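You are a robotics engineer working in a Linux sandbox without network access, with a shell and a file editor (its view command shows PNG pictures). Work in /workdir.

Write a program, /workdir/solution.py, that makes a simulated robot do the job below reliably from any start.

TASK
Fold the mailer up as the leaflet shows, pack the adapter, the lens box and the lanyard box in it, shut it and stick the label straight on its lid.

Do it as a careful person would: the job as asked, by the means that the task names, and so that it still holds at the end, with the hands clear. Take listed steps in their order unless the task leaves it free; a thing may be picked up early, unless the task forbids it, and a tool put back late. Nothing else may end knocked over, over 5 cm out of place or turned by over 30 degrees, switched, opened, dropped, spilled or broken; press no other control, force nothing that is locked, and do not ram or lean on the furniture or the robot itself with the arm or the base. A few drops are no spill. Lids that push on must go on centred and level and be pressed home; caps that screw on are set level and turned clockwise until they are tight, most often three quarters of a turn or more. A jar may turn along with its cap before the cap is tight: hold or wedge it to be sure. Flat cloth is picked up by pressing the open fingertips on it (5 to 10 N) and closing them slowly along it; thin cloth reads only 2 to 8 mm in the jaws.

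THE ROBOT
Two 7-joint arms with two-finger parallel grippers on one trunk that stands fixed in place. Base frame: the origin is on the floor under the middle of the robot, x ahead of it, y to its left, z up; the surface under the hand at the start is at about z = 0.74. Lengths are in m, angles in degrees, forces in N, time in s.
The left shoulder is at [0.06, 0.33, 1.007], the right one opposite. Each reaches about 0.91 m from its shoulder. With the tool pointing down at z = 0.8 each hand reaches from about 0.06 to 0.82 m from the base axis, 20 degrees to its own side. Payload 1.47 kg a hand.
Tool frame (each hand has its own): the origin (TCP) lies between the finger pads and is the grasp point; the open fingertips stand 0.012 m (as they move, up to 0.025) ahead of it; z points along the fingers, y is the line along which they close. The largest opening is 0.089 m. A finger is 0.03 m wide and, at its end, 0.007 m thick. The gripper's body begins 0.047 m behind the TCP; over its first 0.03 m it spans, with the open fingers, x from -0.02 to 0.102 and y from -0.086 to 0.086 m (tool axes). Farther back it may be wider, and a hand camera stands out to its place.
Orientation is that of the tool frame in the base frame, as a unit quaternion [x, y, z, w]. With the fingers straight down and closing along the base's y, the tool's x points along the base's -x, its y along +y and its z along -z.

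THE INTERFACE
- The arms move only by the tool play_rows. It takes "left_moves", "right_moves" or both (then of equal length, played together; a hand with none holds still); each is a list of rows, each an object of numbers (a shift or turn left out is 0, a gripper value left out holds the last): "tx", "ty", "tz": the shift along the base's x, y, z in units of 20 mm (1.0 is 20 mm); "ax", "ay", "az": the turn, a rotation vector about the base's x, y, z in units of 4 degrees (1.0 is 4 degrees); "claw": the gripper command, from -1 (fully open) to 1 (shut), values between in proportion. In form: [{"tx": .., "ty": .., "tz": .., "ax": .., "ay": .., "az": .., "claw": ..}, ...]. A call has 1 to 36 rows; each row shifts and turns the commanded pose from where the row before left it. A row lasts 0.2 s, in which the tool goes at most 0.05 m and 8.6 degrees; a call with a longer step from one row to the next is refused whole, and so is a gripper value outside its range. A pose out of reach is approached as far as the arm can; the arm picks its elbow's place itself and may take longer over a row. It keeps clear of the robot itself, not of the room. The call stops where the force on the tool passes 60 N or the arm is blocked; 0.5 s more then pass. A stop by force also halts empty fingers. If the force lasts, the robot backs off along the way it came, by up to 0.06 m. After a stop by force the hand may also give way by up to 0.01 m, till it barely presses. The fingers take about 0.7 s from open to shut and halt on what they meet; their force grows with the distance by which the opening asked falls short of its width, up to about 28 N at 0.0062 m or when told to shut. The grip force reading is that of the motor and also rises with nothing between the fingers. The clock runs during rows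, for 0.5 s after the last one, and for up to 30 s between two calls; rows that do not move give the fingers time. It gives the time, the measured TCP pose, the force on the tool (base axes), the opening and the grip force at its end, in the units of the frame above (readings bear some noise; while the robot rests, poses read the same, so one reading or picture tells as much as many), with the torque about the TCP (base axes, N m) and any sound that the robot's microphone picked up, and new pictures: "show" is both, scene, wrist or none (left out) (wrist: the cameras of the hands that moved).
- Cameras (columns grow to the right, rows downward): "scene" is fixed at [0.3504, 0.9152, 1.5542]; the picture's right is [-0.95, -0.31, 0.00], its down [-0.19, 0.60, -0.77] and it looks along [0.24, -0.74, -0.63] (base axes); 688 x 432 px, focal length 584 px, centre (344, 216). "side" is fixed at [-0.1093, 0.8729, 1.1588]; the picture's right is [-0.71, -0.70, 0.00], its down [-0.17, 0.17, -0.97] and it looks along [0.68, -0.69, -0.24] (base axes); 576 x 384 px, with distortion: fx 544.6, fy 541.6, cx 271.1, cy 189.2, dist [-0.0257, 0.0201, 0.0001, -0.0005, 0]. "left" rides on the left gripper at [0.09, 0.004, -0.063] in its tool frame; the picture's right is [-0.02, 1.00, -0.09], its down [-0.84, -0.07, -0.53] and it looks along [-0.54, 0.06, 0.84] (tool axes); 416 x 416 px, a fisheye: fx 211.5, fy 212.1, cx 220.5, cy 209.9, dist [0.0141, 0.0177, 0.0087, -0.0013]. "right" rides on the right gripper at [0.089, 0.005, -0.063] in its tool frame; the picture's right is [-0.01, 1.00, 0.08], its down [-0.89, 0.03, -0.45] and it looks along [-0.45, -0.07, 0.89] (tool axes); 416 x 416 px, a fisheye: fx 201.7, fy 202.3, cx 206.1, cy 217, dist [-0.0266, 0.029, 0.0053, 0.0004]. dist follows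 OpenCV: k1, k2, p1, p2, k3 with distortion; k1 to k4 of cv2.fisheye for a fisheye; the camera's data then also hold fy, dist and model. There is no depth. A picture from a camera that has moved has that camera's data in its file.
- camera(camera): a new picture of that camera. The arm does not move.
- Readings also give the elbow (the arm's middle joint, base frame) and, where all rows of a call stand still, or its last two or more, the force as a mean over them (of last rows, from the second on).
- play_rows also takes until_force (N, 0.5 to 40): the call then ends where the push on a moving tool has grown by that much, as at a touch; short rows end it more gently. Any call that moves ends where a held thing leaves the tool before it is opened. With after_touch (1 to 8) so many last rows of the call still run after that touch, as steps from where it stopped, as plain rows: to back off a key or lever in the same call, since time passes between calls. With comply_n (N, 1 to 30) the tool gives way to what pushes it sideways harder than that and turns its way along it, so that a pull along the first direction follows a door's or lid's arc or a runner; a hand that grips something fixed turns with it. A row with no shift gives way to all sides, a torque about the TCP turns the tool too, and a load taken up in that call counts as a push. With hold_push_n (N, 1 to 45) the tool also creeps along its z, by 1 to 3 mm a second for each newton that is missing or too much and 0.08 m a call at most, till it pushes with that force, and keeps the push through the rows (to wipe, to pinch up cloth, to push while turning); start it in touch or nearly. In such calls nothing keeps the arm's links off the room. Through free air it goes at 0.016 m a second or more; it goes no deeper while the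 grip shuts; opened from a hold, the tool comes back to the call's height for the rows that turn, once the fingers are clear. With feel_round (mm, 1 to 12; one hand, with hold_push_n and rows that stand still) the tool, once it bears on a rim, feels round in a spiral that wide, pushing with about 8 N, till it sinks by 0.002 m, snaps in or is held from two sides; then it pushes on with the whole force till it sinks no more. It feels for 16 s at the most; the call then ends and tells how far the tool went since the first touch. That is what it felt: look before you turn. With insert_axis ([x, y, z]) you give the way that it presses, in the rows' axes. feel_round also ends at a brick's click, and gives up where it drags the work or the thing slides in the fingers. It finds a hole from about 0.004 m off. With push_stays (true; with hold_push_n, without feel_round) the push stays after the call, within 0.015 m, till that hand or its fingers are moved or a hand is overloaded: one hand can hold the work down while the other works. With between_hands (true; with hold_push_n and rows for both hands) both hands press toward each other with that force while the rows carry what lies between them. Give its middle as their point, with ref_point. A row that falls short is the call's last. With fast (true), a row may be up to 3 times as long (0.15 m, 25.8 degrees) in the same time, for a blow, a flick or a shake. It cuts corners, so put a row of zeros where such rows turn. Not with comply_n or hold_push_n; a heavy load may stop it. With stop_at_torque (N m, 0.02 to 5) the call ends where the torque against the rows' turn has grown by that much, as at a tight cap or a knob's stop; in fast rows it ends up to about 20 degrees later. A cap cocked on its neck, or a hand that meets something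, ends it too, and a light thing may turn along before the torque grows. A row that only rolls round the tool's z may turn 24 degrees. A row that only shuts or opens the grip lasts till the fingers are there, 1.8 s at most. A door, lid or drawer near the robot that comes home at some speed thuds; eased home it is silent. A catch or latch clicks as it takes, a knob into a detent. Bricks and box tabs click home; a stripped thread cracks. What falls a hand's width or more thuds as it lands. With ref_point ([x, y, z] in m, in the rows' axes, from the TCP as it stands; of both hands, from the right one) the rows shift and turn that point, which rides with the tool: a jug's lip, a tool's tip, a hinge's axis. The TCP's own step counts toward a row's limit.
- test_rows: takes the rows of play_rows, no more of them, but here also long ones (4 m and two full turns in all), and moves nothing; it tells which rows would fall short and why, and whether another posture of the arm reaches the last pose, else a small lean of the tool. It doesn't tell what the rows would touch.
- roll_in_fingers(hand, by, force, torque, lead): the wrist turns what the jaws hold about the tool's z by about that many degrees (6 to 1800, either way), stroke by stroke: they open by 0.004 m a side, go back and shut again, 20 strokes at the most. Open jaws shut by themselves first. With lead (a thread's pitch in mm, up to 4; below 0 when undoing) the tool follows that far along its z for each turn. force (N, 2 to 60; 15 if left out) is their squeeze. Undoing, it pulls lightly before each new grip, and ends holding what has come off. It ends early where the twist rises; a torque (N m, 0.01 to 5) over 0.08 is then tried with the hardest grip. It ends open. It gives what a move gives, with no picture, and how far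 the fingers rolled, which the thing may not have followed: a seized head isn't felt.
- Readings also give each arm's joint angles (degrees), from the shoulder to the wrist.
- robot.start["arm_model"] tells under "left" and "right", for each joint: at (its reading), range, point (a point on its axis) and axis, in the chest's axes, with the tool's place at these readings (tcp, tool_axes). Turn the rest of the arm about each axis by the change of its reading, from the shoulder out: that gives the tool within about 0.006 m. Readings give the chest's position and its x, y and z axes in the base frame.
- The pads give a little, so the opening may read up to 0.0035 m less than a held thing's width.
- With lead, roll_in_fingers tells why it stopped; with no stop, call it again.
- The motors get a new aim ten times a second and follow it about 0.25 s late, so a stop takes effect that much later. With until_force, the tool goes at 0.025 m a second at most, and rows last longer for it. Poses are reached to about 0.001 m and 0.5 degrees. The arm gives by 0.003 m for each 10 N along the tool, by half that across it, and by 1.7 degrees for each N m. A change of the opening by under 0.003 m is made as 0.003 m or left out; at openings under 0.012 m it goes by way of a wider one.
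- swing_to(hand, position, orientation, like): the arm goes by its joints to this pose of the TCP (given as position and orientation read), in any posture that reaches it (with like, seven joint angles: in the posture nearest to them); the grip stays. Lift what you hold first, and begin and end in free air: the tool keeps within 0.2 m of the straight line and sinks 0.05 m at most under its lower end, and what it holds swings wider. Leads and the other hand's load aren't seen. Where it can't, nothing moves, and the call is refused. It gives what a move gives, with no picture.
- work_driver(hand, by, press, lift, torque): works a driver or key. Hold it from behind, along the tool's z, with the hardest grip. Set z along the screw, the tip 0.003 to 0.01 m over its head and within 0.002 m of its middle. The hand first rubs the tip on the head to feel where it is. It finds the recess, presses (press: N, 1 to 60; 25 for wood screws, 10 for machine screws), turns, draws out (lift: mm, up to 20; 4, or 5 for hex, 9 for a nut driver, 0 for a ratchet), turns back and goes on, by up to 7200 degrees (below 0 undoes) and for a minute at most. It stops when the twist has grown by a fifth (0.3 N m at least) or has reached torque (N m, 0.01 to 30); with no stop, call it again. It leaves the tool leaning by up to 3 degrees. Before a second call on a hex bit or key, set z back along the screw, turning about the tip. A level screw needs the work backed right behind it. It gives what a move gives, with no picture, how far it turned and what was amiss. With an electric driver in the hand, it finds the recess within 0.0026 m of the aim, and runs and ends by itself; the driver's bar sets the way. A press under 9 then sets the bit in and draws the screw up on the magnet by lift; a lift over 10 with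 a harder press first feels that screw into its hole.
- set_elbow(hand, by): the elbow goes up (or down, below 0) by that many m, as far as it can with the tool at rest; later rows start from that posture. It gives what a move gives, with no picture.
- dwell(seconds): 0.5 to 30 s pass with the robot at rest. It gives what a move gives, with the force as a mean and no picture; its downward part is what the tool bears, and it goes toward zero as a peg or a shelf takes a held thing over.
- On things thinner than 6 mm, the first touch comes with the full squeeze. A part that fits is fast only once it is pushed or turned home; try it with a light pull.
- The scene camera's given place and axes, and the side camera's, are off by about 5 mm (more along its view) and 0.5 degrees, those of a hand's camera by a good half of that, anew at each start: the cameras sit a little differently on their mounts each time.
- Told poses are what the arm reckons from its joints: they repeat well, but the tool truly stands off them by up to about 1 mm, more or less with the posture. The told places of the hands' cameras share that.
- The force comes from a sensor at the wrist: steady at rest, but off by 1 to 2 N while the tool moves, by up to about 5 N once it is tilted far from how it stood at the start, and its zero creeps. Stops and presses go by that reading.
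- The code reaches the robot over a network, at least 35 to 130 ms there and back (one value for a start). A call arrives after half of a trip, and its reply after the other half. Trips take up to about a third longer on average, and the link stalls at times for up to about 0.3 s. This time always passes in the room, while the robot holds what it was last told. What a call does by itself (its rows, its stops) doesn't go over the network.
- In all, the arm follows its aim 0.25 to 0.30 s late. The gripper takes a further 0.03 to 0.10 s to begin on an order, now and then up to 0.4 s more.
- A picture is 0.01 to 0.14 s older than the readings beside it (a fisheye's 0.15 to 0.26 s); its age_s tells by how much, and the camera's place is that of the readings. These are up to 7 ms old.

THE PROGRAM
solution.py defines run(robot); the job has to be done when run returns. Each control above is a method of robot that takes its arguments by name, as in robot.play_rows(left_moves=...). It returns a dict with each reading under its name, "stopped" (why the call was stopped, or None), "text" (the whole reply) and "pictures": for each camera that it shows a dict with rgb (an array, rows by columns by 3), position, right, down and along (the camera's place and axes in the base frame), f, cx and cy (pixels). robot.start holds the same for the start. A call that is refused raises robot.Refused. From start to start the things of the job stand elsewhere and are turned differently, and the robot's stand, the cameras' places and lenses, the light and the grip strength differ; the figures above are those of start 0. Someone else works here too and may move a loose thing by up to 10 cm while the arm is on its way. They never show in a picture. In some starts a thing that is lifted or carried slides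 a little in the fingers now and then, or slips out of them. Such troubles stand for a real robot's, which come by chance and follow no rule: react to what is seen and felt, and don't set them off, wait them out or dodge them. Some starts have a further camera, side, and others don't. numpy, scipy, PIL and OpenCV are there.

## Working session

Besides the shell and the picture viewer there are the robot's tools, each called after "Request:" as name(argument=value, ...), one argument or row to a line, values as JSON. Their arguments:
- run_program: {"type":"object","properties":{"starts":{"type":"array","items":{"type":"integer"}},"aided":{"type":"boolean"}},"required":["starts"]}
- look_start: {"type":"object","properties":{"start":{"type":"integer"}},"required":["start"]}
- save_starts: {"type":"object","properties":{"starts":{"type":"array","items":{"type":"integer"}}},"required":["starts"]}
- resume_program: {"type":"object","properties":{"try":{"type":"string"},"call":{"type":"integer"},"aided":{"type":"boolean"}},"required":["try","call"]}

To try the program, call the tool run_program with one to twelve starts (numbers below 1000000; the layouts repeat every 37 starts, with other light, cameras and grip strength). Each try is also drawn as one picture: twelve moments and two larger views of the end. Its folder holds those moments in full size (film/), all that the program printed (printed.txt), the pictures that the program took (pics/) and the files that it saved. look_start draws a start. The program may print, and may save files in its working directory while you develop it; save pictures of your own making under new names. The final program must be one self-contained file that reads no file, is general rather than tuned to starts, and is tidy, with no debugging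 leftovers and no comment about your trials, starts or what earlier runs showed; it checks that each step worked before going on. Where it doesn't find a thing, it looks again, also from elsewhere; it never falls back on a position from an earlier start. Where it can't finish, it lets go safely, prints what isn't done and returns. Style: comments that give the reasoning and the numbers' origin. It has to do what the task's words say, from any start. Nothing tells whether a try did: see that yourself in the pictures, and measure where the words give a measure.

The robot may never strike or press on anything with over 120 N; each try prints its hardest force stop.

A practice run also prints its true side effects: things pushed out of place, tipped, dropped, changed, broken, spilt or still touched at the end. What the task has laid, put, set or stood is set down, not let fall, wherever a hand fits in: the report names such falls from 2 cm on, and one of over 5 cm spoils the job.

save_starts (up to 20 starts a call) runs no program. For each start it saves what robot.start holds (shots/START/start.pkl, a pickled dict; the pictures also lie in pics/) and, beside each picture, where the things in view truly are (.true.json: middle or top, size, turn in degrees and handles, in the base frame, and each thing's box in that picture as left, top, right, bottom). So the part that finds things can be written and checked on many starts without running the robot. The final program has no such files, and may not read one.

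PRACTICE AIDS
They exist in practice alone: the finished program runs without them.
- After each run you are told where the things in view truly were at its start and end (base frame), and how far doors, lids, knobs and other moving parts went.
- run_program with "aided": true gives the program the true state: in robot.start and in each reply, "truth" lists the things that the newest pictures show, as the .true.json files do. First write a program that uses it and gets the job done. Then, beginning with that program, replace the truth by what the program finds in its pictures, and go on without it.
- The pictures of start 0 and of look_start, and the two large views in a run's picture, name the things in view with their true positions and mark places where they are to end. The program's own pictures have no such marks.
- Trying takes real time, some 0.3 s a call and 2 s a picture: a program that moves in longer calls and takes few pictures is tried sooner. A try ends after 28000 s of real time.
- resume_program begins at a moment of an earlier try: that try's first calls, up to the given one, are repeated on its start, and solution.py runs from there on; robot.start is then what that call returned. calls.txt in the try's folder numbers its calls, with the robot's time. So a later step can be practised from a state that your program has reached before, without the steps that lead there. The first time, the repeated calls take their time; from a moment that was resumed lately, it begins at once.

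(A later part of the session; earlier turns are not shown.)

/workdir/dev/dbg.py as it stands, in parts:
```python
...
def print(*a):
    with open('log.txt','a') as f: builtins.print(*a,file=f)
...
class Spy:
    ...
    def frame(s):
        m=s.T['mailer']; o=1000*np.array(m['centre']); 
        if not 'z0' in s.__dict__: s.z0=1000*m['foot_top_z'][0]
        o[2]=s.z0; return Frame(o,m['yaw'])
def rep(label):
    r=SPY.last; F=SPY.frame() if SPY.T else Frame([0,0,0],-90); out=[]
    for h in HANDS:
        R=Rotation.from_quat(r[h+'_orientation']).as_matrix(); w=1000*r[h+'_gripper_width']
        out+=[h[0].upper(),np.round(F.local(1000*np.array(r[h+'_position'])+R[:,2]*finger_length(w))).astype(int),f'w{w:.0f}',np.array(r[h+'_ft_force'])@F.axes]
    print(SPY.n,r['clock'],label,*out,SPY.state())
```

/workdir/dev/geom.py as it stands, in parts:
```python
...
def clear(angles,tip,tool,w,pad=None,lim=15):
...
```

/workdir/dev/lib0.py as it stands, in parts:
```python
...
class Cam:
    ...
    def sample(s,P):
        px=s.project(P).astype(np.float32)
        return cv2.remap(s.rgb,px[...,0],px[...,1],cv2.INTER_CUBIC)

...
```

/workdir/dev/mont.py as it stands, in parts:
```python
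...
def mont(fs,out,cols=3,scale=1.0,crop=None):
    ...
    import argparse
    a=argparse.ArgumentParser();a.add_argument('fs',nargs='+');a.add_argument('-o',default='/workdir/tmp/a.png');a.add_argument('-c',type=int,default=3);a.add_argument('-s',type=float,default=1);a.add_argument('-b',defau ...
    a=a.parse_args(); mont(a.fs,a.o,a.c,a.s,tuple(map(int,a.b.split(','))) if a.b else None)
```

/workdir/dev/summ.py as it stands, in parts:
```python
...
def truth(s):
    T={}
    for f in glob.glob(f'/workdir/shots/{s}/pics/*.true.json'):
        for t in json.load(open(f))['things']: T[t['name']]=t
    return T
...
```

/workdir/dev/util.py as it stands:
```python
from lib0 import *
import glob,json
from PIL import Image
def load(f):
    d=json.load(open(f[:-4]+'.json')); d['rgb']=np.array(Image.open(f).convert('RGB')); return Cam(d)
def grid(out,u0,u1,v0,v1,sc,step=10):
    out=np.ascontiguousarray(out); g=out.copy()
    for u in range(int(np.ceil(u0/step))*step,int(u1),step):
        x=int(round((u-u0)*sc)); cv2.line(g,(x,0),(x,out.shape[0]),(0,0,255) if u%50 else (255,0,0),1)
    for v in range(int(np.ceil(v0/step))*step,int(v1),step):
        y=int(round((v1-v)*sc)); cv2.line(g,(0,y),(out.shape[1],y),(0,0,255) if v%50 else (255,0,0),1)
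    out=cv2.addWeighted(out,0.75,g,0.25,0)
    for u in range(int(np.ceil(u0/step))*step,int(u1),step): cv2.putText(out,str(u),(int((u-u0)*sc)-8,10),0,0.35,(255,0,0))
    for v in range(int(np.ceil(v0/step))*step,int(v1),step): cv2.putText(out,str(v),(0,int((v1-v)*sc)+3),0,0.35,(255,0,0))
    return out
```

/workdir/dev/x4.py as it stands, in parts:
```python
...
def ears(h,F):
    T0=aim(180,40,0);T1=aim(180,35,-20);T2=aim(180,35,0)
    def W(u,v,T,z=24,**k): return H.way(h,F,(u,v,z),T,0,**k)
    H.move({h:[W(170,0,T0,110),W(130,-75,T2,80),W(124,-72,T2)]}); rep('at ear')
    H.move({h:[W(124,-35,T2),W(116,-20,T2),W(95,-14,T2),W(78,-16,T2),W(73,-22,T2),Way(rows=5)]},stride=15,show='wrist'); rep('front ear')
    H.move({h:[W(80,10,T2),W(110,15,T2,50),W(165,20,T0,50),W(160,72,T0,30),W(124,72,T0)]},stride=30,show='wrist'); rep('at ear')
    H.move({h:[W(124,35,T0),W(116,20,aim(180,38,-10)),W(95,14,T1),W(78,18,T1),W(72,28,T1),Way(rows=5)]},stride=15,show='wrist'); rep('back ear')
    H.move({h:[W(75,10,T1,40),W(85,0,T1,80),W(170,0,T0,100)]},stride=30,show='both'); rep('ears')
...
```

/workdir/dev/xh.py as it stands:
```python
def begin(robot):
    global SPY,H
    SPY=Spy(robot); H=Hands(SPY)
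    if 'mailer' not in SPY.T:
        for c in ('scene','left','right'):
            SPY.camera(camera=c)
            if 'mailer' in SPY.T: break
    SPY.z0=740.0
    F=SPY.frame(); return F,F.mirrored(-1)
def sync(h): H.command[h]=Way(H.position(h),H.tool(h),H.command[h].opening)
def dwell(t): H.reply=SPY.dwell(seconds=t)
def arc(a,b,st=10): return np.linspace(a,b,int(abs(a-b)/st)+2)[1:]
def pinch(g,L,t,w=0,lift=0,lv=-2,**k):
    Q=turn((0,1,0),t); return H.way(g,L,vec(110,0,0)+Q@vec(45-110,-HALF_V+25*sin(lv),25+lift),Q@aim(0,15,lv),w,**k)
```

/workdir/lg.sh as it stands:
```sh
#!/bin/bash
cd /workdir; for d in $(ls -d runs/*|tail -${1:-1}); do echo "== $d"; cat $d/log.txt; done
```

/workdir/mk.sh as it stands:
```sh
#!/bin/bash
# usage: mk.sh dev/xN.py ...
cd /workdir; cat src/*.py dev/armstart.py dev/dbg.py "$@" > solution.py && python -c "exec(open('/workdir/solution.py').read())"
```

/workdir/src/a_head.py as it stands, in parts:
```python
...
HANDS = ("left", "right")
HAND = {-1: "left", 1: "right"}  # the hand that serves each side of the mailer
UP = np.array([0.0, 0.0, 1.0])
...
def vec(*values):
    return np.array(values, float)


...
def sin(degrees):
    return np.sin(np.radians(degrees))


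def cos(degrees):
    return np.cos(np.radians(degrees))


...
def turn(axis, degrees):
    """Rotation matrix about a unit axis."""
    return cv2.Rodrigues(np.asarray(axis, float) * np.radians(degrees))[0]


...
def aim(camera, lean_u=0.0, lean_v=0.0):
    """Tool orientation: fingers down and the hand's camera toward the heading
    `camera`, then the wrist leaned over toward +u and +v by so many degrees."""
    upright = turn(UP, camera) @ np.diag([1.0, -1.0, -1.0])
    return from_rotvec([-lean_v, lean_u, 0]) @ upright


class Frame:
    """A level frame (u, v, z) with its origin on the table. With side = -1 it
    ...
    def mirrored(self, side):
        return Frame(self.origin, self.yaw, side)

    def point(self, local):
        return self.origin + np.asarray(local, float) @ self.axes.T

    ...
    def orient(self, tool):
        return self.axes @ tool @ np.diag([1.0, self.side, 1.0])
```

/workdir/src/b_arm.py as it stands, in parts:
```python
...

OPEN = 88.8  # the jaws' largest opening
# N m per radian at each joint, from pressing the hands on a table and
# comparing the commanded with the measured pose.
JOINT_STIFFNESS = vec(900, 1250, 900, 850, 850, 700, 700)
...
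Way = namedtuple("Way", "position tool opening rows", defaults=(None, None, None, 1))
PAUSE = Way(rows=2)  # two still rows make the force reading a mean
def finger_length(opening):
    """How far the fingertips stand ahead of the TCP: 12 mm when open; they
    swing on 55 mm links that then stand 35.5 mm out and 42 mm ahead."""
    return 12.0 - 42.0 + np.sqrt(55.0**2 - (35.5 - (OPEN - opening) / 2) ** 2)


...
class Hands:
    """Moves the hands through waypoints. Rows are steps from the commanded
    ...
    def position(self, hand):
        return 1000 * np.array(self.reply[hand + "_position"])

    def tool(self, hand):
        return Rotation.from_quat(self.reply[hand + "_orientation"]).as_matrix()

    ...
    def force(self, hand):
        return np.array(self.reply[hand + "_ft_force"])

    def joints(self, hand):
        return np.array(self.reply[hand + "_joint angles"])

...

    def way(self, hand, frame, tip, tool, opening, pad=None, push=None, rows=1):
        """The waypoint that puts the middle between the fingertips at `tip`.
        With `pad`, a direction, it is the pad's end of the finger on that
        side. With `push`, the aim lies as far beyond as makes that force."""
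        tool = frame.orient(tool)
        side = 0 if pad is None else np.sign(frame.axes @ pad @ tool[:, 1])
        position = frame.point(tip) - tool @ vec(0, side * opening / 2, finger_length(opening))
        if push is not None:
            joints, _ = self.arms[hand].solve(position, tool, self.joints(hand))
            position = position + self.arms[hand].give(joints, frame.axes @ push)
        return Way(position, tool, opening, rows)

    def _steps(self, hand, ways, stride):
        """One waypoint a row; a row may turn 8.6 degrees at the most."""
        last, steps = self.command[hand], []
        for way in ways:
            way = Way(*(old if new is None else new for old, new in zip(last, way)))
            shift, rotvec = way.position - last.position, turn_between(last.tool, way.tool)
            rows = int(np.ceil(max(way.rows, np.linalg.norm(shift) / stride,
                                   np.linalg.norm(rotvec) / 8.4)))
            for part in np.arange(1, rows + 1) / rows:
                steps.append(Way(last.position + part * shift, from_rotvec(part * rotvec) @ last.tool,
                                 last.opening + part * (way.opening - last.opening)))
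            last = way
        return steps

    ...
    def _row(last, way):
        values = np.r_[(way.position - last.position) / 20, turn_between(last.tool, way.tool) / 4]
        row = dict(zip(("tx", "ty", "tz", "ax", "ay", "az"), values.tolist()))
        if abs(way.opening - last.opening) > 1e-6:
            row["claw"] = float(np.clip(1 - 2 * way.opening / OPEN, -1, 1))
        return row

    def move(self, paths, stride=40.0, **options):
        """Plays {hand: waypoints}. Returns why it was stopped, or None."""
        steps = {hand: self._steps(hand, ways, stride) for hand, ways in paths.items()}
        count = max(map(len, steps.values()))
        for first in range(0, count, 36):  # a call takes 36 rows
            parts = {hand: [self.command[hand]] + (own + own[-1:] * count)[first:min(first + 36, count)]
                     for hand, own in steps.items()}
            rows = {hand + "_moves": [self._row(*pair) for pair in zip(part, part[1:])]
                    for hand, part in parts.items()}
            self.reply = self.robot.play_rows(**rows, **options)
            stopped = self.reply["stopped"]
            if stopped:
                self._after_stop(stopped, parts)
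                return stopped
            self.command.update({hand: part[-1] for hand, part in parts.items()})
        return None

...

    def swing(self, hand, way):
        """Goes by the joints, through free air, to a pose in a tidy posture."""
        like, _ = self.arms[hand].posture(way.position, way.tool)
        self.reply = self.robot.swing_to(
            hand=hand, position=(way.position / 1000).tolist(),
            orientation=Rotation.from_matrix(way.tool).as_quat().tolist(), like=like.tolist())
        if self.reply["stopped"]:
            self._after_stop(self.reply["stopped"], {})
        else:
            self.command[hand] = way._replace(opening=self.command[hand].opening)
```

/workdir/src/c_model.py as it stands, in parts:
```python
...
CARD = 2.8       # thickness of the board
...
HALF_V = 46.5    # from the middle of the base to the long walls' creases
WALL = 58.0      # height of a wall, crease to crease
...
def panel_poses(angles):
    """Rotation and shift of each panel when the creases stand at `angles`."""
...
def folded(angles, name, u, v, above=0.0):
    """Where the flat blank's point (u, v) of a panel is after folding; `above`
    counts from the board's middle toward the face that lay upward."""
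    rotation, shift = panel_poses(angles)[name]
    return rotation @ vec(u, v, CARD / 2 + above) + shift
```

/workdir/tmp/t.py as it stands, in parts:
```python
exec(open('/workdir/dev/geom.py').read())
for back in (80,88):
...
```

```bash
cd /workdir
python - <<'EOF'
p='/workdir/src/b_arm.py'; s=open(p).read()
a=s.index('    def move(self'); b=s.index('    def swing(self')
s=s[:a]+'''    def move(self, paths, stride=40.0, carrying=False, **options):
        """Plays {hand: waypoints}. Returns why it was stopped, or None.

        The robot stops when something leaves its fingers. A flap that they
        only brush counts too, so the move goes on unless `carrying`."""
        steps = {hand: self._steps(hand, ways, stride) for hand, ways in paths.items()}
        while any(steps.values()):
            count = min(36, max(map(len, steps.values())))  # a call takes 36 rows
            parts = {hand: [self.command[hand]] + steps.get(hand, [])[:count] for hand in HANDS}
            parts = {hand: part + part[-1:] * (count + 1 - len(part)) for hand, part in parts.items()}
            rows = {hand + "_moves": [self._row(*pair) for pair in zip(parts[hand], parts[hand][1:])]
                    for hand in steps}
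            self.reply = self.robot.play_rows(**rows, **options)
            stopped = self.reply["stopped"]
            if not stopped:
                self.command = {hand: part[-1] for hand, part in parts.items()}
                steps = {hand: own[count:] for hand, own in steps.items()}
                continue
            told = re.search(r"in row (\\d+)", stopped)
            row = int(told.group(1)) if told else count
            for hand, part in parts.items():
                self._after_stop(hand, stopped, part[row - 1], part[row])
            if carrying or "left the tool" not in stopped:
                return stopped
            steps = {hand: [parts[hand][row]] + steps.get(hand, [])[row:] for hand in HANDS}
            steps = {hand: self._steps(hand, ways, stride) for hand, ways in steps.items()}
        return None

    def _after_stop(self, hand, stopped, before, after):
        """Follows what the robot says it has done with the commanded pose."""
        if "row's line" in stopped:
            along = after.position - before.position
            part = (self.position(hand) - before.position) @ along / (along @ along + 1e-9)
            self.command[hand] = after._replace(position=before.position + part * along)
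        else:
            self.command[hand] = Way(self.position(hand), self.tool(hand), before.opening)

'''+s[b:]
s=s.replace('''            self._after_stop(self.reply["stopped"], {})
''','''            for each in HANDS:
                self._after_stop(each, self.reply["stopped"], self.command[each], None)
''').replace('''np.linalg.norm(shift) / stride,
                                   np.linalg.norm(rotvec) / 8.4)))''','''np.linalg.norm(shift) / stride,
                                   np.linalg.norm(rotvec) / 8.4) - 1e-6))''')
open(p,'w').write(s)
EOF
sed -n 3,10p dev/x4.py >> dev/xh.py
cat > dev/x6.py <<'EOF'
def side(h,F,g,L):
    def W(u,z,l,**k): T=aim(180,l,0); return H.way(h,F,vec(u,0,z)-15*T[:,0],T,0,**k)
    H.move({h:[W(235,100,45)]})
    H.move({g:[pinch(g,L,10,rows=4)],h:[W(235,32,55,rows=5),W(192,30,55,rows=3)]},show='wrist'); rep('under')
    H.move({g:[pinch(g,L,0,rows=4),pinch(g,L,0,push=(0,0,-8),rows=2)],h:[W(185,40,55,rows=4),W(150,82,50,rows=3),W(95,102,40,rows=3)]},show='wrist'); rep('90')
    H.move({h:[W(66,92,25),W(45,68,15),W(45,55,10),PAUSE]},stride=18,show='wrist'); rep('over')
    def W2(u,z,l,w,**k): return H.way(h,F,(u,0,z),aim(-90,l,0),w,pad=(-1,0,0),**k)
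    H.move({h:[W(75,105,10),W(90,120,10),W2(105,120,0,55)]},show='wrist'); rep('free'); print(H.joints(h))
    for ps in (((100,95,0,55),(75,75,0,55)),((58,58,0,50),(57,35,0,40)),((72,24,-5,26),(82,20,-8,17),(86,20,-8,13))):
        H.move({h:[W2(*p) for p in ps]+[PAUSE]},stride=12,show='wrist'); rep(ps[-1])
    H.move({h:[W2(78,22,0,25,rows=2),W2(78,80,0,25),W2(100,120,0,25)]},show='wrist'); rep('off')
def run(robot):
    F,L=begin(robot); h='right'; g='left'
    F=Frame(F.point((0,40,0)),F.yaw); L=F.mirrored(-1); TC=aim(180,55,0)
    H.move({g:[pinch(g,L,0,rows=4)],h:[H.way(h,F,(180,0,120),aim(180,20),0),H.way(h,F,(180,130,120),TC,0),H.way(h,F,(50,130,70),TC,0)]},show='wrist'); rep('behind')
    for v in (75,65,58,50,90):
        H.move({g:[pinch(g,L,0,push=(0,0,-8))],h:[H.way(h,F,(50,v,66),turn(UP,25)@TC,0),PAUSE]},stride=15,show='wrist'); rep(v)
    H.move({h:[H.way(h,F,(180,130,120),TC,0),H.way(h,F,(180,-40,150),aim(180,20),0)],g:[pinch(g,L,0),pinch(g,L,0,30),PAUSE,pinch(g,L,0,30,60),H.way(g,L,(180,-40,150),aim(0,15),30)]},show='wrist'); rep('released')
    F=SPY.frame(); L=F.mirrored(-1)
    H.swing(h,pinch(h,F,0,30,110)); H.swing(g,H.way(g,L,(200,-20,150),aim(180,35),30))
    H.move({h:[pinch(h,F,0,30,50),pinch(h,F,0,30,0,rows=3),pinch(h,F,0,0),PAUSE,pinch(h,F,0,push=(0,0,-5))]},show='wrist'); rep('pinched')
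    ears(g,SPY.frame().mirrored(-1))
    side(g,SPY.frame().mirrored(-1),h,F)
    H.move({h:[pinch(h,F,0),pinch(h,F,0,30),PAUSE,pinch(h,F,0,30,60),H.way(h,F,(160,-40,150),aim(0,0),30)]},show='both'); rep('released')
EOF
./mk.sh dev/xh.py dev/x6.py
```

```text
(no output)
```

Request:
resume_program(
  try="019_start0",
  call=89,
  aided=true,
)

```text
start 0: the program ran to its end; ended at 299 s after 26 calls; force stops 0; side effects: none; picture: runs/020_start0/film.png
truly, at the start (base frame, m): mailer middle [0.585, -0.047, 0.741], turned -89.0 degrees; adapter middle [0.747, 0.438, 0.756], turned 23.0 degrees; mailer inside top [0.589, -0.047, 0.743], turned -89.0 degrees; lens box middle [0.664, 0.383, 0.754], turned 123.0 degrees; lanyard box middle [0.58, 0.317, 0.752], turned 15.0 degrees; label middle [0.601, -0.356, 0.815], turned -122.0 degrees; mailer front wall middle [0.509, -0.048, 0.741], turned to 0.0 degrees (shut 90.0, open 0.0); mailer right outer wall middle [0.586, -0.169, 0.741], turned to -0.0 degrees (shut 90.0, open 0.0); mailer right front ear middle [0.512, -0.158, 0.741], turned to -0.0 degrees (shut 90.0, open 0.0); mailer back wall middle [0.66, -0.045, 0.741], turned to -0.0 degrees (shut 90.0, open 0.0); mailer right wall top middle [0.587, -0.201, 0.741], turned to -0.0 degrees (shut 90.0, open 0.0); mailer right back ear middle [0.66, -0.155, 0.741], turned to 0.0 degrees (shut 90.0, open 0.0); mailer right inner wall middle [0.587, -0.233, 0.741], turned to -0.0 degrees (shut 90.0, open 0.0); mailer left front ear middle [0.509, 0.062, 0.741], turned to -0.0 degrees (shut 90.0, open 0.0); mailer left outer wall middle [0.583, 0.076, 0.741], turned to -0.0 degrees (shut 90.0, open 0.0); mailer lid middle [0.734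, -0.044, 0.741], turned to -0.0 degrees (shut 90.0, open 0.0)
truly, at the end (base frame, m): mailer middle [0.525, -0.024, 0.741], turned -91.0 degrees; adapter middle [0.747, 0.438, 0.756], turned 23.0 degrees; mailer inside top [0.529, -0.024, 0.743], turned -91.0 degrees; lens box middle [0.664, 0.383, 0.754], turned 123.0 degrees; lanyard box middle [0.58, 0.317, 0.752], turned 15.0 degrees; label middle [0.601, -0.356, 0.815], turned -122.0 degrees; mailer left inner wall middle [0.527, 0.097, 0.814], turned to -1.8 degrees (shut 90.0, open 0.0); mailer left lid wing middle [0.598, 0.077, 0.841], turned to -1.3 degrees (shut 90.0, open 0.0); mailer left wall top middle [0.528, 0.109, 0.785], turned to 69.2 degrees (shut 90.0, open 0.0); mailer left back ear middle [0.562, 0.071, 0.773], turned to 72.4 degrees (shut 90.0, open 0.0); mailer left front ear middle [0.499, 0.069, 0.769], turned to 83.1 degrees (shut 90.0, open 0.0); mailer left outer wall middle [0.527, 0.09, 0.762], turned to 44.7 degrees (shut 90.0, open 0.0); mailer lid middle [0.595, -0.026, 0.841], turned to 5.0 degrees (shut 90.0, open 0.0); mailer right lid wing middle [0.586, -0.127, 0.842], turned to 18.4 degrees (shut 90.0, open 0.0); mailer right wall top middle [0.523, -0.114, 0.8], turned to 74.9 degrees (shut 90.0, open 0.0); mailer tuck flap middle [0.608, -0.026, 0.91], turned to 1.2 degrees (shut 90.0, open 0.0)
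truly, parts that move: mailer front wall turns from 90 (shut) to 0 (open) degrees: 0 at the start, 0 to 91.3 on the way, 88 at the end; mailer right outer wall turns from 90 (shut) to 0 (open) degrees: -0 at the start, -0 to 89.7 on the way, 89.6 at the end; mailer right front ear turns from 90 (shut) to 0 (open) degrees: -0 at the start, -0 to 89.4 on the way, 89.4 at the end; mailer back wall turns from 90 (shut) to 0 (open) degrees: -0 at the start, -0 to 75 on the way, 74.5 at the end; mailer right wall top turns from 90 (shut) to 0 (open) degrees: -0 at the start, -0 to 79.8 on the way, 74.9 at the end; mailer right back ear turns from 90 (shut) to 0 (open) degrees: 0 at the start, 0 to 95 on the way, 89.7 at the end; mailer right inner wall turns from 90 (shut) to 0 (open) degrees: -0 at the start, -0 to 104.7 on the way, 104.2 at the end; mailer left front ear turns from 90 (shut) to 0 (open) degrees: -0 at the start, -0.6 to 146.4 on the way, 83.1 at the end
```

```bash
cd /workdir && ./lg.sh; tail -1 runs/020_start0/calls.txt
```

```text
== runs/020_start0
1 238.9 behind L [-44 -47  25] w4 [-9.7 -4.1  4.2] R [ 79 133  81] w0 [14.4  1.1 17.2] M[0.528, -0.018, 0.742] y-88.0 t1 B=55 F=88 LWT=1 lid=12 RBE=89 RLW=32 tuck=1
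2 240.7 75 L [-43 -48  22] w3 [-3.6 -2.9  6.7] R [56 77 67] w0 [2.8 1.3 2.7] M[0.527, -0.023, 0.741] y-91.0 t0 B=74 F=88 lid=8 RBE=89 RIW=102 RLW=28 ROW=90 RWT=77
3 241.9 65 L [-43 -48  22] w3 [-2.9 -3.6  5.7] R [51 71 66] w0 [1.4 2.6 1.4] M[0.524, -0.026, 0.744] y-92.0 t3 B=74 F=91 lid=9 RBE=90 RIW=102 RLW=27 ROW=90 RWT=77
4 243.1 58 L [-43 -48  22] w3 [-4.4 -7.1  7.4] R [50 70 67] w0 [2.7 6.2 0.5] M[0.522, -0.027, 0.744] y-93.0 t4 B=75 F=91 lid=10 RBE=90 RIW=103 RLW=25 ROW=90 RWT=76
5 244.3 50 L [-43 -48  22] w4 [-4.5 -9.4  8.4] R [51 68 68] w0 [ 3.7 10.5  1.4] M[0.52, -0.028, 0.744] y-94.0 t4 B=75 F=91 lid=12 RBE=90 RIW=104 RLW=21 ROW=90 RWT=76
6 246.0 90 L [-43 -48  22] w3 [ 0.  -0.7  4.5] R [51 91 66] w0 [ 0.2 -0.3 -0.1] M[0.526, -0.026, 0.744] y-91.0 t3 B=75 F=91 lid=6 RBE=90 RIW=105 RLW=18 ROW=90 RWT=74
7 248.6 released L [-177  -38  150] w30 [-0.5 -0.3  0.3] R [183 -38 149] w0 [-0.1 -0.1  0. ] M[0.525, -0.025, 0.741] y-91.0 t0 LLW=-1 LWT=1 RBE=90 RFE=89 RIW=105 RLW=18 ROW=90 RWT=74
10 261.4 pinched L [-200  -20  150] w30 [-0.2 -0.5  0.2] R [ 45 -48  24] w3 [-0.7  0.5  4.1] M[0.525, -0.025, 0.742] y-91.0 t1 B=74 F=89 LLW=-1 lid=5 RBE=90 RFE=89 RIW=105 RLW=18 ROW=90 RWT=74
11 263.6 at ear L [-123  -73   24] w0 [-0.3 -0.6  0.4] R [ 45 -48  24] w3 [-0.3 -1.   6. ] M[0.525, -0.025, 0.742] y-91.0 t1 F=88 LWT=1 RBE=90 RFE=89 RIW=105 ROW=90 RWT=74
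12 267.1 front ear L [-73 -22  24] w0 [-0.5  0.1 -0.1] R [ 45 -48  24] w3 [ 0.3 -1.1  5.2] M[0.525, -0.025, 0.741] y-91.0 t0 F=88 LFE=146 LWT=1 RBE=90 RFE=89 RIW=104 ROW=90 RWT=75
13 269.8 at ear L [-124   72   24] w0 [-0.6 -0.4  0.4] R [ 45 -48  24] w3 [-0.3 -0.4  4.5] M[0.525, -0.025, 0.741] y-91.0 t0 F=88 LBE=2 LLW=-1 LWT=1 RBE=89 RFE=89 RIW=104 ROW=90 RWT=75
14 273.4 back ear L [-74  26  24] w0 [-0.7 -1.2  0.5] R [ 45 -48  24] w3 [-0.5 -0.5  5. ] M[0.526, -0.026, 0.741] y-92.0 t0 F=88 LBE=137 LFE=78 LLW=-1 LWT=1 RFE=89 RIW=104 ROW=90 RWT=76
15 275.3 ears L [-170    0  100] w0 [-0.5 -0.7  0.5] R [ 45 -48  24] w3 [-0.3 -1.   5.1] M[0.525, -0.025, 0.741] y-91.0 t0 B=67 F=88 LLW=-1 LWT=1 RBE=89 RFE=89 RIW=103 ROW=90 RWT=76
17 278.5 under L [-202   -1   17] w0 [-0.6 -0.7  0.3] R [ 48 -48  36] w3 [-0.2 -0.7 -0.1] M[0.526, -0.027, 0.759] y-91.0 t10 B=67 F=86 LWT=1 RBE=89 RFE=89 RIW=103 ROW=90 RWT=76
18 281.1 90 L [-108   -2   93] w0 [-1.  -0.3 -0.2] R [ 45 -47  25] w3 [-1.1  0.3  7.4] M[0.526, -0.026, 0.741] y-92.0 t0 F=87 LFE=89 LIW=6 LLW=-1 LOW=84 LWT=6 RFE=89 RIW=103 ROW=90 RWT=76
19 283.1 over L [-59   0  57] w0 [-0.1 -1.8  6.7] R [ 45 -47  24] w3 [0.8 0.5 7.5] M[0.526, -0.026, 0.741] y-92.0 t0 F=87 LBE=90 LFE=90 LIW=15 LOW=90 LWT=97 RFE=89 RIW=103 ROW=90 RWT=76
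20 286.5 free L [-133   -1  120] w56 [-0.2 -0.5  0. ] R [ 45 -48  24] w3 [-1.1 -0.5  7.6] M[0.526, -0.025, 0.741] y-91.0 t0 B=66 F=88 LIW=1 LLW=-1 LWT=49 RBE=89 RFE=89 RIW=103 ROW=90 RWT=76
[  19.    14.4    6.8  113.7   -2.    51.8 -154.2]
21 288.8 (75, 75, 0, 55) L [-103   -1   75] w56 [-0.5 -0.5  0.1] R [ 45 -48  24] w3 [-1.4 -0.8  7.5] M[0.526, -0.025, 0.741] y-91.0 t0 F=88 LBE=72 LFE=83 LIW=2 LOW=46 LWT=51 RFE=89 RIW=103 ROW=90 RWT=76
22 291.4 (57, 35, 0, 40) L [-82   0  54] w45 [-10.1 -10.7  34.4] R [ 45 -48  24] w3 [2.  0.8 6.6] M[0.527, -0.028, 0.741] y-92.0 t0 F=87 LBE=92 LFE=92 LIW=-6 LOW=58 LWT=113 RFE=89 RIW=102 ROW=90 RWT=77
  [23] STOP stopped in row 5 (left hand): the held thing left the tool; the commanded pose is now the measured one
24 294.4 (86, 20, -8, 13) L [-111    0   41] w27 [-22.7  -5.4  35.8] R [ 45 -47  24] w3 [12.2  0.6 10.5] M[0.529, -0.033, 0.741] y-93.0 t0 F=87 LBE=58 LFE=75 LIW=-14 LOW=26 LWT=129 RFE=89 RIW=104 ROW=90 RWT=76
25 296.2 off L [-108   -1  120] w25 [-0.2 -0.3  0. ] R [ 45 -48  24] w3 [ 0.4 -1.1  8.2] M[0.525, -0.024, 0.741] y-91.0 t0 B=74 F=88 LIW=-2 LLW=-1 LWT=69 RBE=90 RFE=89 RIW=104 ROW=90 RWT=75
26 299.4 released L [-108   -1  120] w25 [-0.4 -0.3  0.2] R [159 -41 149] w30 [-0.3 -0.3  0.1] M[0.525, -0.024, 0.741] y-91.0 t0 LBE=72 LFE=83 LIW=-2 LLW=-1 LOW=45 LWT=69 lid=5 RLW=18 RWT=75 tuck=1
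115 299.4 s play_rows
```

```bash
cd /workdir
cat > dev/top.py <<'EOF'
import sys; sys.path.insert(0,'/workdir/dev')
from util import *; from summ import truth; from mont import mont
ims=[]
for s in sys.argv[1:]:
    T=truth(s); z=T['mailer']['foot_top_z'][0]; c=load(f'/workdir/shots/{s}/pics/000_scene.png')
    X,Y=np.meshgrid(np.arange(1.0,0.28,-0.003),np.arange(0.7,-0.7,-0.003),indexing='ij')
    im=np.ascontiguousarray(c.sample(np.stack([X,Y,X*0+z],-1)))
    for x in (0.4,0.6,0.8):
        for y in np.arange(-0.6,0.61,0.2): cv2.circle(im,(int((0.7-y)/0.003),int((1-x)/0.003)),1,(255,0,0),-1)
    l=T['label']; a=np.radians(l['yaw']); u=np.array([np.cos(a),np.sin(a)]); v=np.array([-u[1],u[0]]); ce=np.array(l['centre'][:2])+0.053*v
    P=np.array([ce+0.06*(i*u+j*v) for i,j in((1,1),(1,-1),(-1,-1),(-1,1))]); cv2.polylines(im,[np.stack([(0.7-P[:,1])/0.003,(1-P[:,0])/0.003],-1).astype(np.int32)],True,(0,255,0))
    cv2.putText(im,s,(5,20),0,0.7,(255,0,0),2); ims.append(im)
mont(ims,'/workdir/tmp/a.png',3)
EOF
python dev/top.py 7 11 14 24 8 22 23 31 6 26 35 1
```

```text
(no output)
```

View /workdir/tmp/a.png

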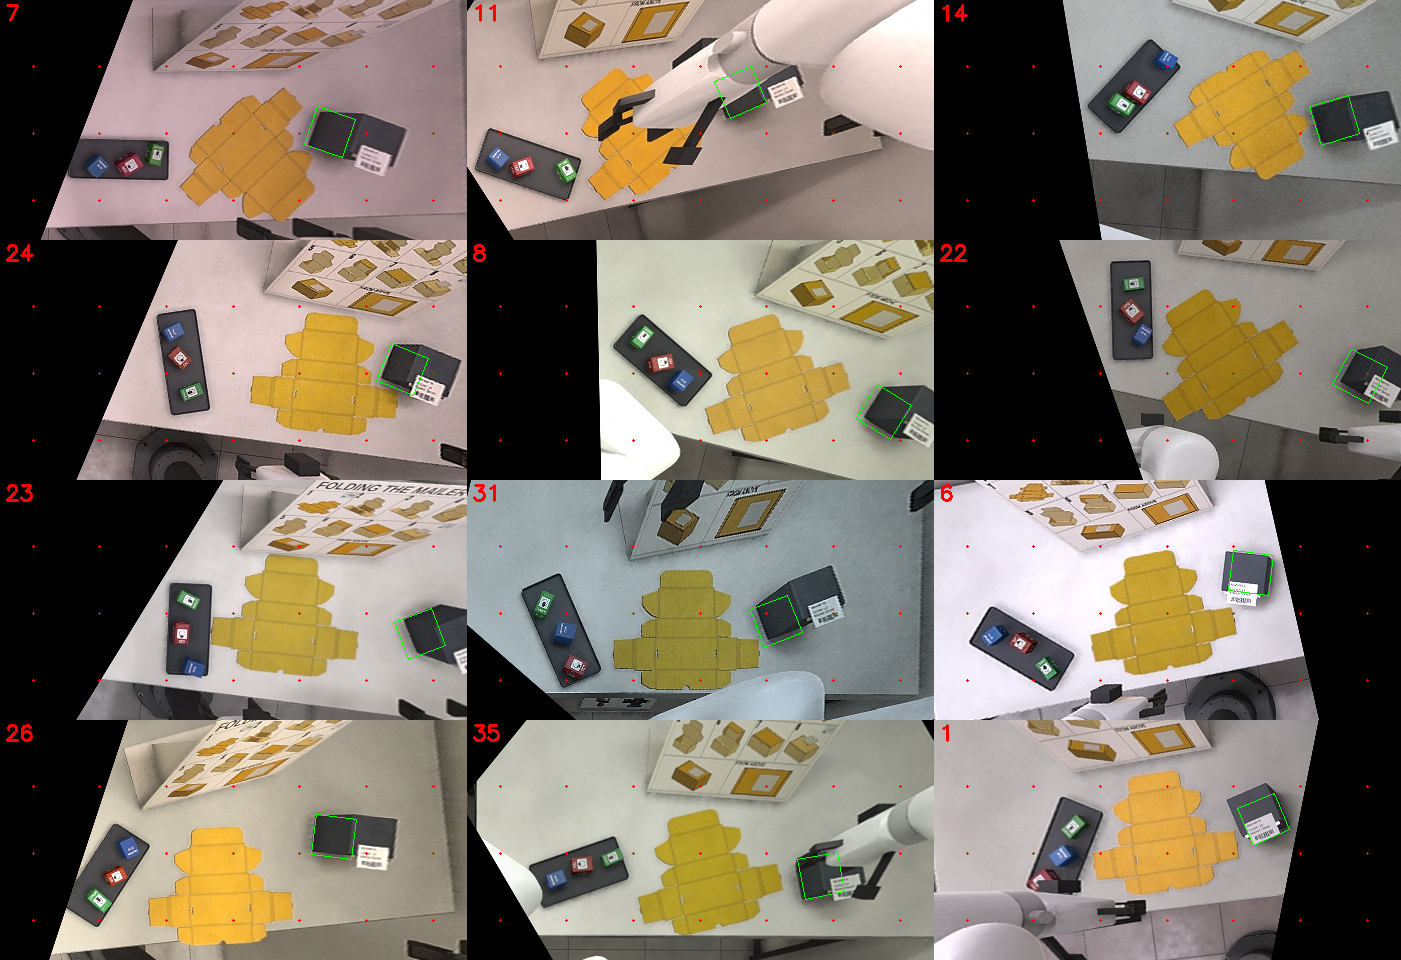

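```bash
cd /workdir && python - <<'EOF'
p='/workdir/src/b_arm.py'; s=open(p).read()
a=s.index('    def way(self'); b=s.index('        if push is not None')
s=s[:a]+'''    def way(self, hand, frame, tip, tool, opening=0.0, pad=None, corner=None, push=None, rows=1):
        """The waypoint that puts the middle between the fingertips at `tip`.
        With `pad`, a direction, it is the pad's end of the finger on that side,
        and with `corner` the fingertips' foremost corner in that direction.
        With `push`, the aim lies as far beyond as makes that force."""
        offset = vec(0, 0, finger_length(opening))
        if pad is not None:
            offset[1] = np.sign(pad @ tool[:, 1]) * opening / 2
        if corner is not None:
            offset[:2] = np.clip(10 * (corner @ tool[:, :2]), -1, 1) * (FINGER + (0, opening / 2))
        tool = frame.orient(tool)
        position = frame.point(tip) - tool @ (offset * (1, frame.side, 1))
'''+s[b:]
s=s.replace("OPEN = 88.8  # the jaws' largest opening\n","OPEN = 88.8  # the jaws' largest opening\nFINGER = vec(15, 6.5)  # half a fingertip's width, and its thickness\n")
open(p,'w').write(s)
EOF
cat > tmp/t.py <<'EOF'
exec(open('/workdir/dev/geom.py').read())
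def corner(p,n,T): return p-T@np.r_[np.clip(10*(n@T[:,:2]),-1,1)*FINGER,0]
for a,r,u,T in ((14,176,50,aim(180,57,0)),(35,176,55,aim(180,55,0)),(60,176,55,aim(180,55,0)),(92,176,55,aim(180,55,5)),(110,170,50,aim(180,50,18)),(125,140,45,aim(180,40,25)),(133,100,40,aim(180,30,25)),(140,50,35,aim(180,20,25))):
    A={'front':85,'back':a}; n=vec(0,-sin(a),cos(a)); p=corner(folded(A,'back',u,HALF_V+r,-1.4),n,T)
    print(a,p,clear(A,p,T,0,lim=14))
for T,p in ((aim(0,25,-12),(45,5,9)),(aim(0,35,-12),(55,2,11))):
  for b in (92,98): print(clear({'front':85,'back':b},p,T,0))
EOF
python tmp/t.py
```

```text
14 [ 58.2 224.1  30. ] finger+/tuck 0, finger-/tuck 0
35 [ 63.6 198.   88.9] finger+/tuck 0, finger-/tuck 0
60 [ 63.6 142.2 140.8] finger+/tuck 0, finger-/tuck 0, finger-/lid 10
92 [ 49.   48.6 185.1] finger-/tuck 0, finger+/tuck 6
110 [ 39.5  -2.2 171.2] finger-/tuck 0, finger+/tuck 5
125 [ 32.5 -24.6 123.7] finger-/lid 0, finger+/lid 3, finger-/tuck 5, finger+/tuck 12
133 [ 26.3 -13.1  80.1] finger-/lid 0, finger+/lid 3
140 [20.4 16.1 36.9] finger-/back 0, finger+/back 2, finger-/lid 7, finger+/lid 13
body/front 0, body/right front ear 0, finger+/base 0, finger-/base 0, link+/front 0, link-/lid 0, body/right wing 0, body/lid 1, link-/right wing 1, finger+/table 1, finger-/table 3, body/back 11, link+/right front ear 11, body/right back ear 12, link-/back 12, body/tuck 13
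body/front 0, body/lid 0, body/right front ear 0, body/right wing 0, body/tuck 0, finger+/base 0, finger-/base 0, link+/front 0, link-/lid 0, link-/right wing 0, finger+/table 1, finger-/table 3, body/back 10, link-/back 10, body/right back ear 11, link+/right front ear 11
body/right front ear 0, finger+/base 0, finger-/base 0, link+/front 0, link+/right front ear 0, body/front 0, finger+/table 1, finger-/table 2, link-/right wing 3, body/right wing 3, body/lid 4, link-/lid 7, body/right back ear 8, link-/right back ear 11, cam/right inner 11, link-/back 13, cam/table 14
body/lid 0, body/right front ear 0, body/right wing 0, finger+/base 0, finger-/base 0, link+/front 0, link+/right front ear 0, link-/right wing 0, body/front 0, finger+/table 1, finger-/table 2, link-/lid 5, body/right back ear 7, link-/right back ear 9, link-/back 10, cam/right inner 11, cam/table 14
```

```bash
cd /workdir && cat > src/f_job.py <<'EOF'

# ---------------------------------------------------------------- the job

DOWN = vec(0, 0, -1)
INWARD = vec(-1, 0, 0)


def arc(first, last, step=10):
    """Angles from just after `first` up to `last`."""
    return np.linspace(first, last, int(abs(last - first) / step) + 2)[1:]


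def stay(seconds):
    return Way(rows=round(5 * seconds))


class Job:
    def __init__(self, robot):
        self.robot, self.hands = robot, Hands(robot)
        self.frame = None  # the mailer's

    def at(self, side, tip, tool, opening=0.0, **details):
        """A waypoint in the mailer's frame, with +u toward that hand's side."""
        return self.hands.way(HAND[side], self.frame.mirrored(side), tip, tool, opening, **details)

    def go(self, side, ways, other=None, **options):
        paths = {HAND[side]: ways, HAND[-side]: other}
        return self.hands.move({hand: own for hand, own in paths.items() if own}, **options)

    def on_face(self, side, angles, panel, u, v, tool, **details):
        """The shut fingertips against the outer face of a folded panel."""
        normal = panel_poses(angles)[panel][0] @ UP
        return self.at(side, folded(angles, panel, u, v, -CARD / 2), tool, corner=normal, **details)

    def pressing(self, side, u, v, force, lean=12, z=CARD):
        """Waypoints that set the shut fingertips down and hold the card there."""
        tool = aim(0, lean)
        return [self.at(side, (u, v, z + 14), tool, corner=DOWN),
                self.at(side, (u, v, z), tool, corner=DOWN, rows=2),
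                self.at(side, (u, v, z), tool, corner=DOWN, push=force * DOWN, rows=3)]

    def rim_grip(self, side, opening=0.0, lift=0.0, roll=0.0, **details):
        """The jaws astride the front wall; `roll` tips the mailer to this side."""
        tip, tipping = vec(45, -HALF_V - 0.5, 25 + lift), turn((0, 1, 0), roll)
        pivot = vec(115, 0, 0)
        return self.at(side, pivot + tipping @ (tip - pivot), tipping @ aim(0, 15, -1), opening, **details)

    def gripping(self, side):
        return [self.rim_grip(side, 32, 55), self.rim_grip(side, 32, rows=3), self.rim_grip(side)]

    def releasing(self, side):
        return [self.rim_grip(side), self.rim_grip(side, 32), self.rim_grip(side, 32, 55)]

    def carry_blank(self, side, frames):
        hand, tool = HAND[side], aim(180)
        self.hands.swing(hand, self.at(side, (231, 0, 110), tool, OPEN))
        self.go(side, [self.at(side, (231, 0, 6), tool, OPEN, rows=4), PAUSE]); self.note('above', side)
        self.go(side, [self.at(side, (231, 0, -0.5), tool, OPEN), self.at(side, (205, 0, -0.5), tool, OPEN, rows=3),
                       Way(opening=76), PAUSE]); self.note('pinched', side)
        ways = [self.at(side, (205, 0, 3), tool, OPEN)._replace(opening=None)]
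        for self.frame in frames:
            ways.append(self.at(side, (205, 0, 5), tool, OPEN)._replace(opening=None))
        self.go(side, ways + [PAUSE], stride=20, carrying=True); self.note('carried', side)
        self.go(side, [Way(opening=OPEN), self.at(side, (222, 0, 15), tool, OPEN), self.at(side, (200, 0, 110), aim(180, 15), OPEN)])
        self.note('dropped', side)

    def fold_front(self, side):
        tool = aim(90, 0, -40)

        def under(angle):
            rim = folded({"front": angle}, "front", 35, -HALF_V - WALL, -CARD / 2)
            return self.at(side, rim + tool @ (-FINGER[0], 0, 14), tool)

        def against(angle, lean, radius, **details):
            return self.on_face(side, {"front": angle}, "front", 35, -HALF_V - radius,
                                aim(90, 0, -lean), **details)

        hold = self.pressing(-side, 45, 25, 35, 20)
        self.go(side, [self.at(side, (35, -140, 40), tool), self.at(side, (35, -135, -35), tool), under(-10)],
                [self.at(-side, (45, 25, 70), aim(0, 20))] + hold); self.note('under', side)
        self.go(side, [under(angle) for angle in arc(-10, 50)]
                + [against(angle, 40, 44) for angle in arc(55, 110, 14)]
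                + [against(125, 32, 47), against(138, 25, 50),
                   against(142, 25, 50, push=vec(0, 9, -33), rows=3), stay(4)]); self.note('pressed', side)
        self.go(side, [against(138, 25, 50, rows=2), against(110, 30, 50), against(80, 35, 50),
                       self.at(side, (60, -110, 70), tool)])
        self.go(-side, hold[1::-1] + [self.at(-side, (45, 0, 80), aim(0, 15))]); self.note('front', side)

    def fold_back(self, side):
        def crank(angle, radius=178, u=55, lean=(53, 0), **details):
            return self.on_face(side, {"back": angle}, "back", u, HALF_V + radius, aim(180, *lean), **details)

        tool = aim(180, 53)
        self.go(-side, self.gripping(-side) + [self.rim_grip(-side, roll=17, rows=5)],
                [self.at(side, (150, 225, 90), tool)]); self.note('rolled', side)
        self.go(side, [self.at(side, (125, 225, 18), tool), self.at(side, (58, 225, 18), tool, rows=3)]); self.note('under', side)
        hold = self.pressing(-side, 45, -20, 30)
        self.go(-side, [self.rim_grip(-side, rows=4)] + self.releasing(-side)[1:]); self.note('down', side)
        self.go(-side, [self.at(-side, (45, -15, 75), aim(0, 12), rows=3)] + hold); self.note('held', side)
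        self.go(side, [crank(angle) for angle in arc(10, 95)] + [stay(2)]); self.note('95', side)
        self.go(side, [crank(angle) for angle in arc(95, 42, 14)]); self.note('42', side)
        beside = self.pressing(-side, 185, 0, 30)
        self.go(-side, hold[1::-1] + beside)
        self.go(side, [crank(angle) for angle in arc(42, 92)]
                + [crank(110, 170, 50, (50, 18)), crank(125, 140, 45, (40, 25)),
                   crank(132, 100, 40, (30, 25)), crank(136, 50, 35, (20, 25)),
                   crank(142, 50, 35, (20, 25), push=vec(0, -9, -33), rows=3), stay(4)]); self.note('pressed', side)
        self.go(side, [crank(136, 50, 35, (20, 25), rows=2), crank(110, 52, 45, (35, 30)),
                       self.at(side, (70, 90, 70), aim(180, 45, 30)), self.at(side, (110, 150, 90), aim(180, 45, 15)),
                       self.at(side, (190, 110, 110), aim(180, 35)), self.at(side, (190, 0, 110), aim(180, 30))])
        self.go(-side, beside[1::-1] + [self.at(-side, (185, -30, 85), aim(0, 15))]); self.note('back', side)

    def fold_ears(self, side):
        def tip(u, v, z=24, lean=(35, 0)):
            return self.at(side, (u, v, z), aim(180, *lean))

        self.go(side, [tip(130, -75, 80), tip(124, -75)])
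        self.go(side, [tip(124, -35), tip(116, -20), tip(95, -14), tip(78, -16), tip(73, -22), stay(1)], stride=18); self.note('front ear', side)
        self.go(side, [tip(80, 5), tip(115, 5, 45), tip(165, 15, 45, (40, 0)), tip(162, 78, 30, (40, 0)),
                       tip(125, 78, 24, (40, 0))])
        self.go(side, [tip(125, 35, 24, (40, 0)), tip(116, 20, 24, (38, -10)), tip(95, 14, 24, (35, -20)),
                       tip(78, 18, 24, (35, -22)), tip(72, 28, 24, (35, -24)), stay(1.4)], stride=18); self.note('back ear', side)
        self.go(side, [tip(72, 5, 40, (35, -20)), tip(85, -10, 80, (35, -10)), tip(190, 0, 110, (30, 0))]); self.note('ears', side)

    def roll_side(self, side):
        def lifting(u, z, lean, **details):
            tool = aim(180, lean)
            return self.at(side, vec(u, 0, z) - FINGER[0] * tool[:, 0], tool, **details)

        def astride(u, z, opening, lean=0, **details):
            return self.at(side, (u, 0, z), aim(-90, lean), opening, pad=INWARD, **details)

        self.go(side, [lifting(240, 100, 48), lifting(235, 38, 53, rows=4), lifting(190, 37, 53, rows=3)],
                [self.rim_grip(-side, roll=12, rows=4)]); self.note('under', side)
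        self.go(side, [lifting(182, 44, 53, rows=4), lifting(148, 82, 50, rows=3), lifting(90, 102, 40, rows=3), stay(2)],
                [self.rim_grip(-side, rows=4), self.rim_grip(-side, push=8 * DOWN)]); self.note('90', side)
        self.go(side, [lifting(160, 95, 35), lifting(200, 100, 25), lifting(200, 100, 0)]); self.note('free', side)
        self.go(side, [astride(205, 66, 56)]); self.note('ready', side)
        self.go(side, [astride(175, 74, 56), astride(140, 95, 56), astride(107, 103, 56), astride(72, 92, 56)], stride=18); self.note('45', side)
        self.go(side, [astride(53, 66, 56), astride(53, 50, 50), astride(59, 33, 39)], stride=12); self.note('130', side)
        self.go(side, [astride(72, 24, 26, -5), astride(82, 20, 17, -8), astride(86, 20, 13, -8), PAUSE], stride=10); self.note('in', side)
        self.go(side, [astride(78, 22, 25, rows=2), astride(78, 80, 25), astride(110, 120, 25)]); self.note('off', side)
        self.go(side, [self.at(side, (190, -20, 120), aim(-120)), self.at(side, (190, 0, 110), aim(180, 30))]); self.note('look', side)
EOF
cat > dev/aid.py <<'EOF'
class Aided(Job):
    def note(s,label,side=None):
        if side: SPY.camera(camera=HAND[side])
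        rep(label)
    def locate(s,side):
        SPY.camera(camera=HAND[side]); s.frame=SPY.frame()
def begin(robot):
    global SPY,H
    SPY=Spy(robot); J=Aided(SPY); H=J.hands
    for c in ('scene','left','right'):
        if 'mailer' in SPY.T: break
        SPY.camera(camera=c)
    if SPY.last['clock']>1: SPY.z0=740.0
    J.frame=SPY.frame(); return J
EOF
cat > dev/x7.py <<'EOF'
def run(robot):
    J=begin(robot); F=J.frame; G=Frame([510,-25,F.origin[2]],-93.3)
    J.carry_blank(1,[Frame(F.origin+(G.origin-F.origin)*t,F.yaw+(G.yaw-F.yaw)*t) for t in np.linspace(0,1,4)[1:]]); J.locate(1)
    H.swing('right',J.at(1,(90,25,120),aim(0,20))); H.swing('left',J.at(-1,(80,-100,120),aim(90,0,-40)))
    J.fold_front(-1); H.swing('left',J.at(-1,(190,60,130),aim(180,35))); J.locate(-1)
    J.fold_back(-1); J.locate(-1)
    for s in (-1,1):
        J.go(-s,J.gripping(-s)+[J.rim_grip(-s,push=6*DOWN)]); J.locate(s)
        J.fold_ears(s); J.roll_side(s)
        J.go(-s,J.releasing(-s)+[J.at(-s,(190,-40,120),aim(0,10))])
        if s<0:
            H.swing('right',J.at(1,(190,0,110),aim(180,30))); H.swing('left',J.at(-1,(150,-50,120),aim(0,15))); J.locate(1)
    J.note('end',1)
EOF
./mk.sh dev/aid.py dev/x7.py
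```

```text
(no output)
```

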